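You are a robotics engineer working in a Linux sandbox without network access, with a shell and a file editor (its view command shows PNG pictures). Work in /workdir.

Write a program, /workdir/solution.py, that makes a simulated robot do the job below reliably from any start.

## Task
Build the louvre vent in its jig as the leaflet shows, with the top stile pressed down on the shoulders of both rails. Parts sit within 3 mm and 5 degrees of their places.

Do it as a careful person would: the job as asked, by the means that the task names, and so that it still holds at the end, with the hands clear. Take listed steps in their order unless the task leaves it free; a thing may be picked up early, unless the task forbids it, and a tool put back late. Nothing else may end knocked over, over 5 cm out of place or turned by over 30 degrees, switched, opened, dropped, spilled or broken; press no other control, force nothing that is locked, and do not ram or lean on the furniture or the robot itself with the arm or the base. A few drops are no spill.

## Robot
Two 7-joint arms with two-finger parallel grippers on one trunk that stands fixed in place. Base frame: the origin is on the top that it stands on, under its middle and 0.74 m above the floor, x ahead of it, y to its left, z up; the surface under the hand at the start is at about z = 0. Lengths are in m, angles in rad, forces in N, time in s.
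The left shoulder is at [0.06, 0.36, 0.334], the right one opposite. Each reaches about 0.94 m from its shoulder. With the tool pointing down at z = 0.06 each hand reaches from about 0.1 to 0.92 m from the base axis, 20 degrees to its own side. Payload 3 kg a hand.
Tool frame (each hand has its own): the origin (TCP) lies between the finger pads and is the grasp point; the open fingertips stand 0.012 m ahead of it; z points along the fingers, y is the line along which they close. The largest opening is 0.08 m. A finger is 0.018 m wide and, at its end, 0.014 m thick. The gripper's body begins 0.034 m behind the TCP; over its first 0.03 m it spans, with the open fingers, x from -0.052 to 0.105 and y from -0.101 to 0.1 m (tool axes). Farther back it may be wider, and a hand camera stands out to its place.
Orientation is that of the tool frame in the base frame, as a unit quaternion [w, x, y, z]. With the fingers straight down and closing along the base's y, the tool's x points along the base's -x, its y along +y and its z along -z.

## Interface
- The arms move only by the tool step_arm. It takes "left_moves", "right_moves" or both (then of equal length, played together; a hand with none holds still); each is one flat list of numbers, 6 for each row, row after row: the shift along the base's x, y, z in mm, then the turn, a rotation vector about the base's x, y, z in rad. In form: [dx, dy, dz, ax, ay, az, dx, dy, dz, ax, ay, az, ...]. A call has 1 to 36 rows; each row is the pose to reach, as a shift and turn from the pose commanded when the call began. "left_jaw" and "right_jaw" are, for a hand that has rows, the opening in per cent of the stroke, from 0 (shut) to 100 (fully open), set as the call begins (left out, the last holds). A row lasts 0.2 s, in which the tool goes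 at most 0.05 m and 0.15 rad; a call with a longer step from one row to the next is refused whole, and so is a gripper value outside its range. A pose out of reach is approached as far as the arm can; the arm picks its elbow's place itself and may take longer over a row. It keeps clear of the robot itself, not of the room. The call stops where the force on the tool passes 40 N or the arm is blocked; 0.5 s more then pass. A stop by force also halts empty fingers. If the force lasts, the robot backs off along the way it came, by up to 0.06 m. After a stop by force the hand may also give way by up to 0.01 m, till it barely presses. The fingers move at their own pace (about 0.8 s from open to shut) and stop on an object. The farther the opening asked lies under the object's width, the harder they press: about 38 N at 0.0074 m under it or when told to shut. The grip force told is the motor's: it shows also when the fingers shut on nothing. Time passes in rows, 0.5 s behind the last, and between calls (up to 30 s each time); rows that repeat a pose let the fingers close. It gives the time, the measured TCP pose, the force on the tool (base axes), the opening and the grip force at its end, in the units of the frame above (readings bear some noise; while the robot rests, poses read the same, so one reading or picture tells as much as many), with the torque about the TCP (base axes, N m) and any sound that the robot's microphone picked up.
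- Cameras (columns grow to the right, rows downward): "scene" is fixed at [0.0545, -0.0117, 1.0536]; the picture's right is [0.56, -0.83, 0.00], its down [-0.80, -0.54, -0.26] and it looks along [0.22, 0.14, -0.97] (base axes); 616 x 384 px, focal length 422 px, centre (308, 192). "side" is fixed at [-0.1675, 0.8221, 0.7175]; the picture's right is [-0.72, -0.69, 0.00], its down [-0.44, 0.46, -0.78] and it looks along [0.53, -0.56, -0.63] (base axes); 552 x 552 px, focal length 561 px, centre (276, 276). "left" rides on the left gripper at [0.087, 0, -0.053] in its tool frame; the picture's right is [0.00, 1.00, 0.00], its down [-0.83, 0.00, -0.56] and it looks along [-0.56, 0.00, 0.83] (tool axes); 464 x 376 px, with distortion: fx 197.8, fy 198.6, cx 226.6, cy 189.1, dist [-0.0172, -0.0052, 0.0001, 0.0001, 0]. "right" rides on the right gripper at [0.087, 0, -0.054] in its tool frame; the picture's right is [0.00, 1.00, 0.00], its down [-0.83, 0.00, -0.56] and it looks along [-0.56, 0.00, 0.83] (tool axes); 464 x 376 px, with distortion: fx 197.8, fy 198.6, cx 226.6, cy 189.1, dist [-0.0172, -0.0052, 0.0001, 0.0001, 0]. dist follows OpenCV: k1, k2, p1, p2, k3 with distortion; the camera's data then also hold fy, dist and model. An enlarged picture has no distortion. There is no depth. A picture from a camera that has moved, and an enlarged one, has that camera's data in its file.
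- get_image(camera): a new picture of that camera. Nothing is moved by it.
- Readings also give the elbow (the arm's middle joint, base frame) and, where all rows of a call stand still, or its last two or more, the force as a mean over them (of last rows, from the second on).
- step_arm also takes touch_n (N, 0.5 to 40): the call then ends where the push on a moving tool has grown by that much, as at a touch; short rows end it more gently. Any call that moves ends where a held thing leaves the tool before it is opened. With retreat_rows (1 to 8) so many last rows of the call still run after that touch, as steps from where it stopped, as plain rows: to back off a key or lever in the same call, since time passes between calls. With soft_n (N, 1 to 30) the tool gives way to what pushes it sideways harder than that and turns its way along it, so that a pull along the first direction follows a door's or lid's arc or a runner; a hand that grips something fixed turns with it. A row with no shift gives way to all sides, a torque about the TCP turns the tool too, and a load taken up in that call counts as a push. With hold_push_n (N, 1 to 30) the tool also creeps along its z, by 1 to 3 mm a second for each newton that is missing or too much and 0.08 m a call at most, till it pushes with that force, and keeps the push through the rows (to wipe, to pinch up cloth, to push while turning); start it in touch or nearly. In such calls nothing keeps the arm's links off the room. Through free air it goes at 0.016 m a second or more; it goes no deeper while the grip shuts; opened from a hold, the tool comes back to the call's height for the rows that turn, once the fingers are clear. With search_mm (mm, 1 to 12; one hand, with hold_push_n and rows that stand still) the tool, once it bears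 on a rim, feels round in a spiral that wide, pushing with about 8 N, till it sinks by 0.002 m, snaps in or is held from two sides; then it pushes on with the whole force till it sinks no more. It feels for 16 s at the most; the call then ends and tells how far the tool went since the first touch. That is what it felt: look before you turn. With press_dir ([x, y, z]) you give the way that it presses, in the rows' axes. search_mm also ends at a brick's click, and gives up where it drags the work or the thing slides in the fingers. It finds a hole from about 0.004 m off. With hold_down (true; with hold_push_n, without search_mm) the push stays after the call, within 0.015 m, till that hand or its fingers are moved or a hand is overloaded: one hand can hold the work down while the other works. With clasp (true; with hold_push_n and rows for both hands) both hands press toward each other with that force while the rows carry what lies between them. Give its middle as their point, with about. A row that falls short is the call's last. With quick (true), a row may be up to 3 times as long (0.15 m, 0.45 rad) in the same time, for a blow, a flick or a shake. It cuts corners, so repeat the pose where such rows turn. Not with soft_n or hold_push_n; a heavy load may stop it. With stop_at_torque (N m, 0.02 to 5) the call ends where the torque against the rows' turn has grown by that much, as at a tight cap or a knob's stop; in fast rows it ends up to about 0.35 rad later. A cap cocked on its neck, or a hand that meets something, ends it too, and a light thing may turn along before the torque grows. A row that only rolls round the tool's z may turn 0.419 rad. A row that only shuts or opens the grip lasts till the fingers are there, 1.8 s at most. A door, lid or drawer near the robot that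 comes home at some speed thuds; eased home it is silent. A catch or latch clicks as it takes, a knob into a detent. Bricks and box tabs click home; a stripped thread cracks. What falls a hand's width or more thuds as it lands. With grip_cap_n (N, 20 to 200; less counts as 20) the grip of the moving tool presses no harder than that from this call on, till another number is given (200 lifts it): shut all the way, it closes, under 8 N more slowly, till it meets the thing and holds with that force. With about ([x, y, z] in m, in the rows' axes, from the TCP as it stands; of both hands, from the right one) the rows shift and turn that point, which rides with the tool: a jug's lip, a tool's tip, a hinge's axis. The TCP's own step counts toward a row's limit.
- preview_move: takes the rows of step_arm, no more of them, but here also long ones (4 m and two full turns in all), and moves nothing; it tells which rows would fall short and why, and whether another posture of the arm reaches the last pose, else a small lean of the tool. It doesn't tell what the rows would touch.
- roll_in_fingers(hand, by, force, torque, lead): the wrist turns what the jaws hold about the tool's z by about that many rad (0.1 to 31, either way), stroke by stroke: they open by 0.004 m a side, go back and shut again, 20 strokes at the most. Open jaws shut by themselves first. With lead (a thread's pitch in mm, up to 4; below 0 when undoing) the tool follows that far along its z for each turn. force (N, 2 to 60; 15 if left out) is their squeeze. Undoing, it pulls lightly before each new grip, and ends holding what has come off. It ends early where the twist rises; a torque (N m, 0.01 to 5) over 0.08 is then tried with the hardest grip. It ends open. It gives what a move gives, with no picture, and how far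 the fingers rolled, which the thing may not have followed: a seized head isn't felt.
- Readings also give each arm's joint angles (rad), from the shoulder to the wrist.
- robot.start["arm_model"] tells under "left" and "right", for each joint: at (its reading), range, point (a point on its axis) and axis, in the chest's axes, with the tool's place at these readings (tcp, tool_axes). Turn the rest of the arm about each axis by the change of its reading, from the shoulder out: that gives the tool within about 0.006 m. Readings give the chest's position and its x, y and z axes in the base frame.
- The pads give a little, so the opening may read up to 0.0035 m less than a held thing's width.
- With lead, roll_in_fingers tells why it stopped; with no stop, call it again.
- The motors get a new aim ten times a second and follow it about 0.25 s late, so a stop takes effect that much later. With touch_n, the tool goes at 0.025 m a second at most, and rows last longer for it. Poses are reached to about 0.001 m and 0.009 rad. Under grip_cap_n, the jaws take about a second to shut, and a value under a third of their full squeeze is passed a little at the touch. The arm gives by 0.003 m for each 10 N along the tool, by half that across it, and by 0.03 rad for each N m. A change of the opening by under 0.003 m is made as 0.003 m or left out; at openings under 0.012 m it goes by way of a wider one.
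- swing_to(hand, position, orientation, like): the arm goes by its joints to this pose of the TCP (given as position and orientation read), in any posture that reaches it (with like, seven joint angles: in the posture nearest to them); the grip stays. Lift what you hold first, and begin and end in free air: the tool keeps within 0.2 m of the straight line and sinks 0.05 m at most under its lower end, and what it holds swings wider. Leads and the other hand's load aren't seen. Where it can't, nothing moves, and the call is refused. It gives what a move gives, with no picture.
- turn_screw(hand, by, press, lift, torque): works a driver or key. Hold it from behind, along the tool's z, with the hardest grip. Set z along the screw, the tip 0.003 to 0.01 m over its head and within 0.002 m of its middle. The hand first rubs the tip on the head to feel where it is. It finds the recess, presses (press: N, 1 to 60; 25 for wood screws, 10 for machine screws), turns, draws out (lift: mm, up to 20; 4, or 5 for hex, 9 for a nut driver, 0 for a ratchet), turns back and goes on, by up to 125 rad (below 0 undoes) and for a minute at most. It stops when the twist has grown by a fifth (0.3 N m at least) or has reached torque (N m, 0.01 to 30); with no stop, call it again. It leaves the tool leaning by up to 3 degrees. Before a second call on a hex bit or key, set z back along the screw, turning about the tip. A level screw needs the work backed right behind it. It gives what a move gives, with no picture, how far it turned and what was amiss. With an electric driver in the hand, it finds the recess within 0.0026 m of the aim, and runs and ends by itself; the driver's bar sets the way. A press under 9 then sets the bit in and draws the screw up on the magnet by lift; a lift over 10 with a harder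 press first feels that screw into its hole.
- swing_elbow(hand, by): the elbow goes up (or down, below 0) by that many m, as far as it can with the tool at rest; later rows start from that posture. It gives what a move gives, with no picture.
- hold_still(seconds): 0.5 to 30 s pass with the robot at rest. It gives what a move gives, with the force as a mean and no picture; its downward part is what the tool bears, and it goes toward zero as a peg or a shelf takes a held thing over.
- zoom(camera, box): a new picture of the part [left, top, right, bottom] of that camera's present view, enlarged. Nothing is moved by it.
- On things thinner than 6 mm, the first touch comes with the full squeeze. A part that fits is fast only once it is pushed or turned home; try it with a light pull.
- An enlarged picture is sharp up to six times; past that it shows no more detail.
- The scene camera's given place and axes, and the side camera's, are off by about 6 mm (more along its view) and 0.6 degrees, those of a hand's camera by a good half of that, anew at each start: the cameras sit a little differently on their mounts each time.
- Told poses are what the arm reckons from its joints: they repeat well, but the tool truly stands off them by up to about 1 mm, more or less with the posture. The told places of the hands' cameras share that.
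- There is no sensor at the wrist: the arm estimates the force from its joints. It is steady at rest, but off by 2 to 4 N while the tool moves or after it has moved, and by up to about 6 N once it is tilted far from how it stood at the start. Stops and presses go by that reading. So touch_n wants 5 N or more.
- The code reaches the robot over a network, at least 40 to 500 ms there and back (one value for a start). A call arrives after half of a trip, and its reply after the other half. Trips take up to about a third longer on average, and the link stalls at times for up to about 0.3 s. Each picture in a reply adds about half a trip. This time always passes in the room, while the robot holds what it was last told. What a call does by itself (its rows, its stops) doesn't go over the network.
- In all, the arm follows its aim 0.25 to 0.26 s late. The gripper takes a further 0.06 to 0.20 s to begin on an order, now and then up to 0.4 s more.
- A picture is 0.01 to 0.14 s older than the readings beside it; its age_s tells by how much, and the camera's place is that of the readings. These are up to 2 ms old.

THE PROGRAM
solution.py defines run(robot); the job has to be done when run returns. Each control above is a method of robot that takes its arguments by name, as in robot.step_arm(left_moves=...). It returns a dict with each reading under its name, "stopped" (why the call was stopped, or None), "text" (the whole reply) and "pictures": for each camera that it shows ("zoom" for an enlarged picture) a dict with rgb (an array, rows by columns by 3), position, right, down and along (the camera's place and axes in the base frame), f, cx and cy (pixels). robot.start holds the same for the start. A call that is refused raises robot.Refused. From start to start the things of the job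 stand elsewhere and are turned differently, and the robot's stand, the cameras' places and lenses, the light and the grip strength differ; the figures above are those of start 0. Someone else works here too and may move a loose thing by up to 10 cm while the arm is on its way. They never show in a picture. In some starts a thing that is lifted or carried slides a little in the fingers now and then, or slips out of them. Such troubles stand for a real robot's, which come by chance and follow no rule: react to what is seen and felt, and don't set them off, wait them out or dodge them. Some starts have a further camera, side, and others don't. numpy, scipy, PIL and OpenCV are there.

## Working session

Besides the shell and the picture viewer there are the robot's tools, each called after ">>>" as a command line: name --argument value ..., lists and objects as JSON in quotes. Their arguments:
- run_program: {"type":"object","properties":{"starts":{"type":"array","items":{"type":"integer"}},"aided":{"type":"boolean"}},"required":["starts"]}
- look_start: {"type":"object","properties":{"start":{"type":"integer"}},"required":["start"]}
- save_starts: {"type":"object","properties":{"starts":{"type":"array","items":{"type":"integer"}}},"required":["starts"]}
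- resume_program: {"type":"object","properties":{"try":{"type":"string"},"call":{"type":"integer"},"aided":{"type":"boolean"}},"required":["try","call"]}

Start 0 reads:
clock: 0.0
left_position: [0.4592, 0.3329, 0.3245]
left_orientation: [-0.001, 0.0, 1.0, 0.0]
left_force: [0.0, 0.0, 0.0]
left_wrist_torque: [0.0, 0.0, 0.0]
left_finger_gap: 0.0799
left_grasp_force: 0.1
left_joint angles: [0.045, -0.442, 0.021, 2.545, 0.01, 1.04, 0.059]
left_elbow: [-0.0012, 0.361, 0.6551]
right_position: [0.5203, -0.1116, 0.2513]
right_orientation: [0.0, 0.0, 1.0, 0.0]
right_force: [0.0, 0.0, 0.0]
right_wrist_torque: [0.0, 0.0, 0.0]
right_finger_gap: 0.0799
right_grasp_force: 0.0
right_joint angles: [0.41, 0.026, 0.086, 2.258, -0.003, 0.857, 0.497]
right_elbow: [0.1401, -0.317, 0.648]
chest position: [0.0002, -0.0002, 0.3341]
chest axes: [[1.0, 0.0, 0.0], [0.0, 1.0, 0.0], [0.0, 0.0, 1.0]]
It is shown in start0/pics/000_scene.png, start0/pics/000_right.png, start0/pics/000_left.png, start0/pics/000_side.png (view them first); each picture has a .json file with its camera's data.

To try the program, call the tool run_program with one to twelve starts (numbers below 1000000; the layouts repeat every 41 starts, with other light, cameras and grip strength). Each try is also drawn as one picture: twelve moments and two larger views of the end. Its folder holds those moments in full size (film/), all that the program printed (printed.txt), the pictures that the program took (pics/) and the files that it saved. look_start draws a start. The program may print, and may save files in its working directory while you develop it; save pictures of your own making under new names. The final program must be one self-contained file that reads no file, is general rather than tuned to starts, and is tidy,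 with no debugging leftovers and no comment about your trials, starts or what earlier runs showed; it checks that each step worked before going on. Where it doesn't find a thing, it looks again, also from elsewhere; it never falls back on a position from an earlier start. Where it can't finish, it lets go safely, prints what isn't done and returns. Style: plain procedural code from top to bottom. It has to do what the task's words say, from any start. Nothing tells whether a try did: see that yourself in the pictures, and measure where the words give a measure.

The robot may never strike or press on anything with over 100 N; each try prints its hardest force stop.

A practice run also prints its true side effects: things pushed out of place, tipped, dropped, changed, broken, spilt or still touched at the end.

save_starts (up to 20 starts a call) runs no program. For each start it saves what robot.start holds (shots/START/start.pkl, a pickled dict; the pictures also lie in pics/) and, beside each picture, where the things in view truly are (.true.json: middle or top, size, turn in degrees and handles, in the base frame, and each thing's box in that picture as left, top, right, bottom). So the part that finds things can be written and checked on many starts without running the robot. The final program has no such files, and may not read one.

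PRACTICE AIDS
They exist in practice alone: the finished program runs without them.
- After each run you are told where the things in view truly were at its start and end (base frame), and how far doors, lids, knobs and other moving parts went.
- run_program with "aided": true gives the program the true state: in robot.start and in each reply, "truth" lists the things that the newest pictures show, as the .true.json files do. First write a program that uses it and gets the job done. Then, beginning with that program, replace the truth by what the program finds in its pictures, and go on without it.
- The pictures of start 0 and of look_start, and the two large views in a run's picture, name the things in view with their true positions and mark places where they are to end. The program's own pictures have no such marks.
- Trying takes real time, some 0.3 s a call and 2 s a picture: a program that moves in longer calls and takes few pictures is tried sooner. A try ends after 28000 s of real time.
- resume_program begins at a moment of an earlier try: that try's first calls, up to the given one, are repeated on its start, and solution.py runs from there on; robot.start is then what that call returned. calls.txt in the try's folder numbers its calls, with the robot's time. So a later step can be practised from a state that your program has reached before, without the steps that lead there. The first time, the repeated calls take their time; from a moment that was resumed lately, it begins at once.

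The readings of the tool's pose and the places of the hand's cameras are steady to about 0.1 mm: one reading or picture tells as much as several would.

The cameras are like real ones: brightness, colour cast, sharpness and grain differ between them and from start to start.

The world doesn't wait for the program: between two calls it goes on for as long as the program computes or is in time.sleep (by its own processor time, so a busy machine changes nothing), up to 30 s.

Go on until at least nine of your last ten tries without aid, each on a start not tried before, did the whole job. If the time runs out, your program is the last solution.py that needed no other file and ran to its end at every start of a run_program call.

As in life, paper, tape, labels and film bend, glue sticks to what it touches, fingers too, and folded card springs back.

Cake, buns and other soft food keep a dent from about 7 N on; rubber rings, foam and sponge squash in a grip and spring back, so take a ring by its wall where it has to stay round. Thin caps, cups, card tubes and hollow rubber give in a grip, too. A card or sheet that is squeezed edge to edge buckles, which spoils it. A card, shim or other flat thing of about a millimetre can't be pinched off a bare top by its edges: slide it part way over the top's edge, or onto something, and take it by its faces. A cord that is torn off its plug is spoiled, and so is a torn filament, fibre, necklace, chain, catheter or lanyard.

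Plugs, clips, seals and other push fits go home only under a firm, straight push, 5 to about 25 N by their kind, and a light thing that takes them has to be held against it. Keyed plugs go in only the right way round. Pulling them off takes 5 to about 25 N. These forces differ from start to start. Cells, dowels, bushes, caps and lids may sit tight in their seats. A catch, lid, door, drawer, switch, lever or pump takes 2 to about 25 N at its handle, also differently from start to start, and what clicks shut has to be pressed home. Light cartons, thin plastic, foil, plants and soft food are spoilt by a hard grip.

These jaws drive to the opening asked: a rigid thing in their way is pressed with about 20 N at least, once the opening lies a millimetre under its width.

```bash
cd /workdir; ls -laR . | head -50; cat start0/pics/*.json; nproc; free -g; python3 -c "import cv2, scipy, numpy; print(cv2.__version__, scipy.__version__, numpy.__version__)"
```

```text
.:
total 16
drwxr-xr-x  4 agent agent 4096 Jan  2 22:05 .
drwxr-xr-x 22 root  root  4096 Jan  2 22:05 ..
drwxr-xr-x  2 agent agent 4096 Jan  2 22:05 pics
drwxr-xr-x  3 agent agent 4096 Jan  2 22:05 start0

./pics:
total 8
drwxr-xr-x 2 agent agent 4096 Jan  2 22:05 .
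drwxr-xr-x 4 agent agent 4096 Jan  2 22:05 ..

./start0:
total 12
drwxr-xr-x 3 agent agent 4096 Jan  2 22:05 .
drwxr-xr-x 4 agent agent 4096 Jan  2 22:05 ..
drwxr-xr-x 2 agent agent 4096 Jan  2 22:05 pics

./start0/pics:
total 1292
drwxr-xr-x 2 agent agent   4096 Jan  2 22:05 .
drwxr-xr-x 3 agent agent   4096 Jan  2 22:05 ..
-rw-r--r-- 1 agent agent    275 Jan  1  1970 000_left.json
-rw-r--r-- 1 agent agent 252870 Jan  1  1970 000_left.png
-rw-r--r-- 1 agent agent    275 Jan  1  1970 000_right.json
-rw-r--r-- 1 agent agent 242655 Jan  1  1970 000_right.png
-rw-r--r-- 1 agent agent    197 Jan  1  1970 000_scene.json
-rw-r--r-- 1 agent agent 319109 Jan  1  1970 000_scene.png
-rw-r--r-- 1 agent agent    200 Jan  1  1970 000_side.json
-rw-r--r-- 1 agent agent 476356 Jan  1  1970 000_side.png
{"position": [0.3729, 0.3323, 0.3772], "right": [0.0005, 1.0, 0.0001], "down": [0.8269, -0.0005, 0.5623], "along": [0.5623, -0.0002, -0.8269], "f": 197.8, "cx": 226.6, "cy": 189.1, "fy": 198.6, "dist": [-0.0172, -0.0052, 0.0001, 0.0001, 0], "model": "radial", "age_s": 0.026}{"position": [0.433, -0.1125, 0.3057], "right": [0.0018, 1.0, -0.0001], "down": [0.8262, -0.0014, 0.5634], "along": [0.5634, -0.001, -0.8262], "f": 197.8, "cx": 226.6, "cy": 189.1, "fy": 198.6, "dist": [-0.0172, -0.0052, 0.0001, 0.0001, 0], "model": "radial", "age_s": 0.045}{"position": [0.0545, -0.0117, 1.0536], "right": [0.5554, -0.8316, 0.0], "down": [-0.803, -0.5362, -0.2601], "along": [0.2163, 0.1445, -0.9656], "f": 422.4, "cx": 308.0, "cy": 192.0, "age_s": 0.02}{"position": [-0.1675, 0.8221, 0.7175], "right": [-0.7243, -0.6895, 0.0], "down": [-0.4355, 0.4575, -0.7753], "along": [0.5345, -0.5615, -0.6316], "f": 561.0, "cx": 276.0, "cy": 276.0, "age_s": 0.038}2
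               total        used        free      shared  buff/cache   available
Mem:               3           0           3           0           0           3
Swap:              0           0           0
4.12.0 1.16.1 2.3.5
```

View /workdir/start0/pics/000_scene.png

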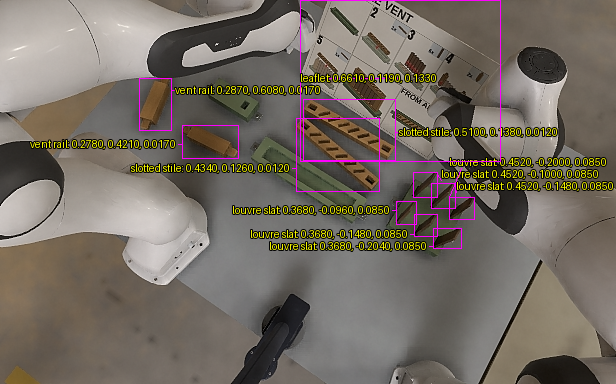

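View /workdir/start0/pics/000_right.png

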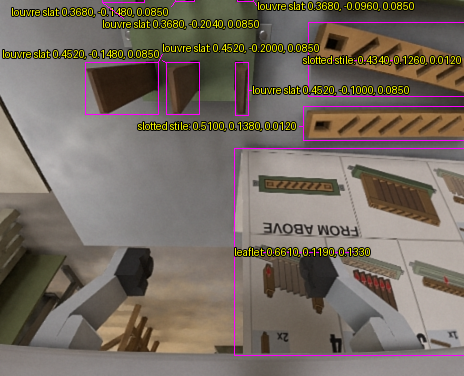

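View /workdir/start0/pics/000_left.png

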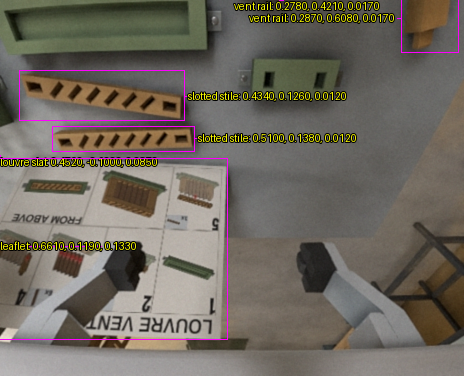

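View /workdir/start0/pics/000_side.png

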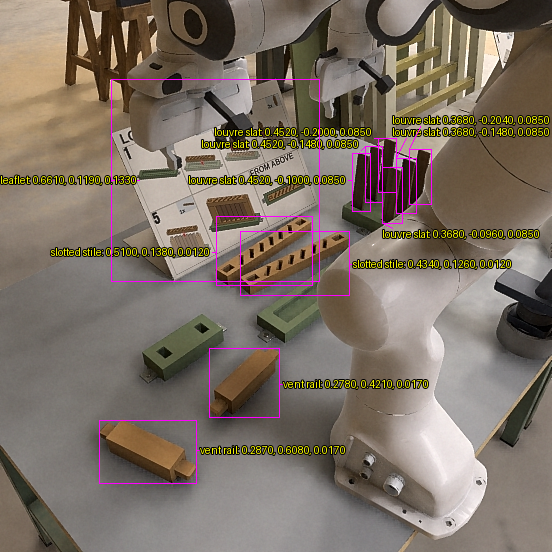

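>>> save_starts --starts '[0,1,2,3,4,5,6,7,8,9,10,11,12,13,14,15,16,17,18,19]'

```text
shots/0: start.pkl, pics/000_scene.true.json, pics/000_right.true.json, pics/000_left.true.json, pics/000_side.true.json
shots/1: start.pkl, pics/000_scene.true.json, pics/000_right.true.json, pics/000_left.true.json, pics/000_side.true.json
shots/2: start.pkl, pics/000_scene.true.json, pics/000_right.true.json, pics/000_left.true.json, pics/000_side.true.json
shots/3: start.pkl, pics/000_scene.true.json, pics/000_right.true.json, pics/000_left.true.json, pics/000_side.true.json
shots/4: start.pkl, pics/000_scene.true.json, pics/000_right.true.json, pics/000_left.true.json, pics/000_side.true.json
shots/5: start.pkl, pics/000_scene.true.json, pics/000_right.true.json, pics/000_left.true.json, pics/000_side.true.json
shots/6: start.pkl, pics/000_scene.true.json, pics/000_right.true.json, pics/000_left.true.json, pics/000_side.true.json
shots/7: start.pkl, pics/000_scene.true.json, pics/000_right.true.json, pics/000_left.true.json, pics/000_side.true.json
shots/8: start.pkl, pics/000_scene.true.json, pics/000_right.true.json, pics/000_left.true.json, pics/000_side.true.json
shots/9: start.pkl, pics/000_scene.true.json, pics/000_right.true.json, pics/000_left.true.json, pics/000_side.true.json
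shots/10: start.pkl, pics/000_scene.true.json, pics/000_right.true.json, pics/000_left.true.json, pics/000_side.true.json
shots/11: start.pkl, pics/000_scene.true.json, pics/000_right.true.json, pics/000_left.true.json, pics/000_side.true.json
shots/12: start.pkl, pics/000_scene.true.json, pics/000_right.true.json, pics/000_left.true.json, pics/000_side.true.json
shots/13: start.pkl, pics/000_scene.true.json, pics/000_right.true.json, pics/000_left.true.json, pics/000_side.true.json
shots/14: start.pkl, pics/000_scene.true.json, pics/000_right.true.json, pics/000_left.true.json, pics/000_side.true.json
shots/15: start.pkl, pics/000_scene.true.json, pics/000_right.true.json, pics/000_left.true.json, pics/000_side.true.json
shots/16: start.pkl, pics/000_scene.true.json, pics/000_right.true.json, pics/000_left.true.json, pics/000_side.true.json
shots/17: start.pkl, pics/000_scene.true.json, pics/000_right.true.json, pics/000_left.true.json, pics/000_side.true.json
shots/18: start.pkl, pics/000_scene.true.json, pics/000_right.true.json, pics/000_left.true.json, pics/000_side.true.json
shots/19: start.pkl, pics/000_scene.true.json, pics/000_right.true.json, pics/000_left.true.json, pics/000_side.true.json
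```

```bash
cd /workdir; ls shots/0 shots/0/pics shots/1/pics; cat shots/0/pics/000_scene.true.json; python3 -c "
import pickle
s=pickle.load(open('shots/0/start.pkl','rb'))
for k,v in s.items():
    if k=='pictures':
        for c,p in v.items(): print(c,{a:(b.shape if a=='rgb' else b) for a,b in p.items()})
    else: print(k,':',v)
"
```

```text
shots/0:
pics
start.pkl

shots/0/pics:
000_left.json
000_left.png
000_left.true.json
000_right.json
000_right.png
000_right.true.json
000_scene.json
000_scene.png
000_scene.true.json
000_side.json
000_side.png
000_side.true.json

shots/1/pics:
000_left.json
000_left.png
000_left.true.json
000_right.json
000_right.png
000_right.true.json
000_scene.json
000_scene.png
000_scene.true.json
000_side.json
000_side.png
000_side.true.json
{"time_s": 0.0, "things": [{"name": "slotted stile", "centre": [0.434, 0.126, 0.012], "size": [0.26, 0.034, 0.024], "yaw": -99.0, "tilt": 0, "foot_top_z": [0.0, 0.024], "box": [296, 118, 379, 191]}, {"name": "slotted stile", "centre": [0.51, 0.138, 0.012], "size": [0.26, 0.034, 0.024], "yaw": -88.0, "tilt": 0, "foot_top_z": [0.0, 0.024], "box": [303, 99, 395, 160]}, {"name": "vent rail", "centre": [0.287, 0.608, 0.017], "size": [0.036, 0.034, 0.158], "yaw": -73.0, "tilt": 90, "foot_top_z": [0.0, 0.034], "box": [139, 78, 171, 130]}, {"name": "vent rail", "centre": [0.278, 0.421, 0.017], "size": [0.036, 0.034, 0.158], "yaw": -173.0, "tilt": 90, "foot_top_z": [0.0, 0.034], "box": [182, 125, 238, 158]}, {"name": "louvre slat", "centre": [0.368, -0.096, 0.085], "size": [0.028, 0.006, 0.158], "yaw": 0.0, "tilt": 1, "foot_top_z": [0.006, 0.164], "box": [396, 201, 416, 224]}, {"name": "louvre slat", "centre": [0.368, -0.148, 0.085], "size": [0.028, 0.006, 0.158], "yaw": 0.0, "tilt": 1, "foot_top_z": [0.006,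 0.164], "box": [414, 214, 437, 236]}, {"name": "louvre slat", "centre": [0.368, -0.204, 0.085], "size": [0.028, 0.006, 0.158], "yaw": 0.0, "tilt": 1, "foot_top_z": [0.006, 0.164], "box": [433, 228, 461, 248]}, {"name": "louvre slat", "centre": [0.452, -0.1, 0.085], "size": [0.028, 0.006, 0.158], "yaw": 0.0, "tilt": 1, "foot_top_z": [0.006, 0.164], "box": [413, 172, 437, 197]}, {"name": "louvre slat", "centre": [0.452, -0.148, 0.085], "size": [0.028, 0.006, 0.158], "yaw": 0.0, "tilt": 1, "foot_top_z": [0.006, 0.164], "box": [431, 183, 455, 208]}, {"name": "louvre slat", "centre": [0.452, -0.2, 0.085], "size": [0.028, 0.006, 0.158], "yaw": 0.0, "tilt": 1, "foot_top_z": [0.006, 0.164], "box": [449, 197, 474, 219]}, {"name": "leaflet", "centre": [0.661, 0.119, 0.133], "size": [0.42, 0.193, 0.265], "yaw": -93.0, "tilt": 0, "foot_top_z": [0.0, 0.265], "box": [300, 0, 500, 161]}]}stopped : None
text : clock: 0.0
left_position: [0.4592, 0.3329, 0.3245]
left_orientation: [-0.001, 0.0, 1.0, 0.0]
left_force: [0.0, 0.0, 0.0]
left_wrist_torque: [0.0, 0.0, 0.0]
left_finger_gap: 0.0799
left_grasp_force: 0.1
left_joint angles: [0.045, -0.442, 0.021, 2.545, 0.01, 1.04, 0.059]
left_elbow: [-0.0012, 0.361, 0.6551]
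right_position: [0.5203, -0.1116, 0.2513]
right_orientation: [0.0, 0.0, 1.0, 0.0]
right_force: [0.0, 0.0, 0.0]
right_wrist_torque: [0.0, 0.0, 0.0]
right_finger_gap: 0.0799
right_grasp_force: 0.0
right_joint angles: [0.41, 0.026, 0.086, 2.258, -0.003, 0.857, 0.497]
right_elbow: [0.1401, -0.317, 0.648]
chest position: [0.0002, -0.0002, 0.3341]
chest axes: [[1.0, 0.0, 0.0], [0.0, 1.0, 0.0], [0.0, 0.0, 1.0]]
clock : 0.0
left_position : [0.4592, 0.3329, 0.3245]
left_orientation : [-0.001, 0.0, 1.0, 0.0]
left_force : [0.0, 0.0, 0.0]
left_wrist_torque : [0.0, 0.0, 0.0]
left_finger_gap : 0.0799
left_grasp_force : 0.1
left_joint angles : [0.045, -0.442, 0.021, 2.545, 0.01, 1.04, 0.059]
left_elbow : [-0.0012, 0.361, 0.6551]
right_position : [0.5203, -0.1116, 0.2513]
right_orientation : [0.0, 0.0, 1.0, 0.0]
right_force : [0.0, 0.0, 0.0]
right_wrist_torque : [0.0, 0.0, 0.0]
right_finger_gap : 0.0799
right_grasp_force : 0.0
right_joint angles : [0.41, 0.026, 0.086, 2.258, -0.003, 0.857, 0.497]
right_elbow : [0.1401, -0.317, 0.648]
chest position : [0.0002, -0.0002, 0.3341]
chest axes : [[1.0, 0.0, 0.0], [0.0, 1.0, 0.0], [0.0, 0.0, 1.0]]
scene {'position': array([ 0.0545, -0.0117,  1.0536]), 'right': array([ 0.5554, -0.8316,  0.    ]), 'down': array([-0.803 , -0.5362, -0.2601]), 'along': array([ 0.2163,  0.1445, -0.9656]), 'f': 422.4, 'cx': 308.0, 'cy': 192.0, 'age_s': 0.02, 'rgb': (384, 616, 3)}
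right {'position': array([ 0.433 , -0.1125,  0.3057]), 'right': array([ 1.8e-03,  1.0e+00, -1.0e-04]), 'down': array([ 0.8262, -0.0014,  0.5634]), 'along': array([ 0.5634, -0.001 , -0.8262]), 'f': 197.8, 'cx': 226.6, 'cy': 189.1, 'fy': 198.6, 'dist': array([-0.0172, -0.0052,  0.0001,  0.0001,  0.    ]), 'model': 'radial', 'age_s': 0.045, 'rgb': (376, 464, 3)}
left {'position': array([0.3729, 0.3323, 0.3772]), 'right': array([5.e-04, 1.e+00, 1.e-04]), 'down': array([ 8.269e-01, -5.000e-04,  5.623e-01]), 'along': array([ 5.623e-01, -2.000e-04, -8.269e-01]), 'f': 197.8, 'cx': 226.6, 'cy': 189.1, 'fy': 198.6, 'dist': array([-0.0172, -0.0052,  0.0001,  0.0001,  0.    ]), 'model': 'radial', 'age_s': 0.026, 'rgb': (376, 464, 3)}
side {'position': array([-0.1675,  0.8221,  0.7175]), 'right': array([-0.7243, -0.6895,  0.    ]), 'down': array([-0.4355,  0.4575, -0.7753]), 'along': array([ 0.5345, -0.5615, -0.6316]), 'f': 561.0, 'cx': 276.0, 'cy': 276.0, 'age_s': 0.038, 'rgb': (552, 552, 3)}
arm_model : {'left': {'at': [0.04608, -0.44209, 0.02059, 2.54399, 0.01047, 1.04057, 0.06004], 'range': [[-2.86234, 2.86234], [-1.72788, 1.72788], [-2.86234, 2.86234], [0.10472, 3.03687], [-2.86234, 2.86234], [-0.57596, 3.12414], [-3.64774, 2.07694]], 'point': [[0.06, 0.36, 0.0], [0.06, 0.36, 0.0], [-0.075, 0.3662, 0.2857], [-0.0007, 0.3611, 0.3209], [0.3715, 0.3381, 0.1976], [0.3715, 0.3381, 0.1976], [0.4593, 0.3328, 0.0905]], 'axis': [[0.0, 0.0, -1.0], [0.0461, 0.9989, 0.0], [0.4274, -0.0197, -0.9039], [0.0646, 0.9979, 0.0088], [-0.8607, 0.0513, 0.5065], [0.0593, 0.9982, -0.0003], [0.0009, 0.0002, 1.0]], 'slides': [False, False, False, False, False, False, False], 'tcp': [0.4592, 0.3328, -0.0095], 'tool_axes': [[-1.0, -0.0007, 0.0009], [-0.0007, 1.0, -0.0002], [-0.0009, -0.0002, -1.0]]}, 'right':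 {'at': [0.40998, 0.02688, 0.0857, 2.25846, -0.00332, 0.85643, 0.49812], 'range': [[-2.86234, 2.86234], [-1.72788, 1.72788], [-2.86234, 2.86234], [0.10472, 3.03687], [-2.86234, 2.86234], [-0.57596, 3.12414], [-3.64774, 2.07694]], 'point': [[0.06, -0.36, 0.0], [0.06, -0.36, 0.0], [0.0678, -0.3566, 0.3159], [0.1403, -0.3174, 0.3137], [0.4429, -0.1533, 0.1245], [0.4429, -0.1533, 0.1245], [0.5202, -0.1113, 0.0175]], 'axis': [[0.0, 0.0, 1.0], [-0.3985, 0.9171, 0.0], [0.0246, 0.0107, 0.9996], [-0.4756, 0.8797, 0.0023], [0.6639, 0.3606, -0.6552], [-0.4775, 0.8787, -0.0002], [0.0001, -0.0001, -1.0]], 'slides': [False, False, False, False, False, False, False], 'tcp': [0.5202, -0.1114, -0.0825], 'tool_axes': [[-1.0, 0.0004, -0.0001], [0.0004, 1.0, -0.0001], [0.0001, -0.0001, -1.0]]}}
```

>>> save_starts --starts '[20,21,22,23,24,25,26,27,28,29,30,31,32,33,34,35,36,37,38,39]'

```text
shots/20: start.pkl, pics/000_scene.true.json, pics/000_right.true.json, pics/000_left.true.json, pics/000_side.true.json
shots/21: start.pkl, pics/000_scene.true.json, pics/000_right.true.json, pics/000_left.true.json, pics/000_side.true.json
shots/22: start.pkl, pics/000_scene.true.json, pics/000_right.true.json, pics/000_left.true.json, pics/000_side.true.json
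shots/23: start.pkl, pics/000_scene.true.json, pics/000_right.true.json, pics/000_left.true.json, pics/000_side.true.json
shots/24: start.pkl, pics/000_scene.true.json, pics/000_right.true.json, pics/000_left.true.json, pics/000_side.true.json
shots/25: start.pkl, pics/000_scene.true.json, pics/000_right.true.json, pics/000_left.true.json, pics/000_side.true.json
shots/26: start.pkl, pics/000_scene.true.json, pics/000_right.true.json, pics/000_left.true.json, pics/000_side.true.json
shots/27: start.pkl, pics/000_scene.true.json, pics/000_right.true.json, pics/000_left.true.json, pics/000_side.true.json
shots/28: start.pkl, pics/000_scene.true.json, pics/000_right.true.json, pics/000_left.true.json, pics/000_side.true.json
shots/29: start.pkl, pics/000_scene.true.json, pics/000_right.true.json, pics/000_left.true.json, pics/000_side.true.json
shots/30: start.pkl, pics/000_scene.true.json, pics/000_right.true.json, pics/000_left.true.json, pics/000_side.true.json
shots/31: start.pkl, pics/000_scene.true.json, pics/000_right.true.json, pics/000_left.true.json, pics/000_side.true.json
shots/32: start.pkl, pics/000_scene.true.json, pics/000_right.true.json, pics/000_left.true.json, pics/000_side.true.json
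shots/33: start.pkl, pics/000_scene.true.json, pics/000_right.true.json, pics/000_left.true.json, pics/000_side.true.json
shots/34: start.pkl, pics/000_scene.true.json, pics/000_right.true.json, pics/000_left.true.json, pics/000_side.true.json
shots/35: start.pkl, pics/000_scene.true.json, pics/000_right.true.json, pics/000_left.true.json, pics/000_side.true.json
shots/36: start.pkl, pics/000_scene.true.json, pics/000_right.true.json, pics/000_left.true.json, pics/000_side.true.json
shots/37: start.pkl, pics/000_scene.true.json, pics/000_right.true.json, pics/000_left.true.json, pics/000_side.true.json
shots/38: start.pkl, pics/000_scene.true.json, pics/000_right.true.json, pics/000_left.true.json, pics/000_side.true.json
shots/39: start.pkl, pics/000_scene.true.json, pics/000_right.true.json, pics/000_left.true.json, pics/000_side.true.json
```

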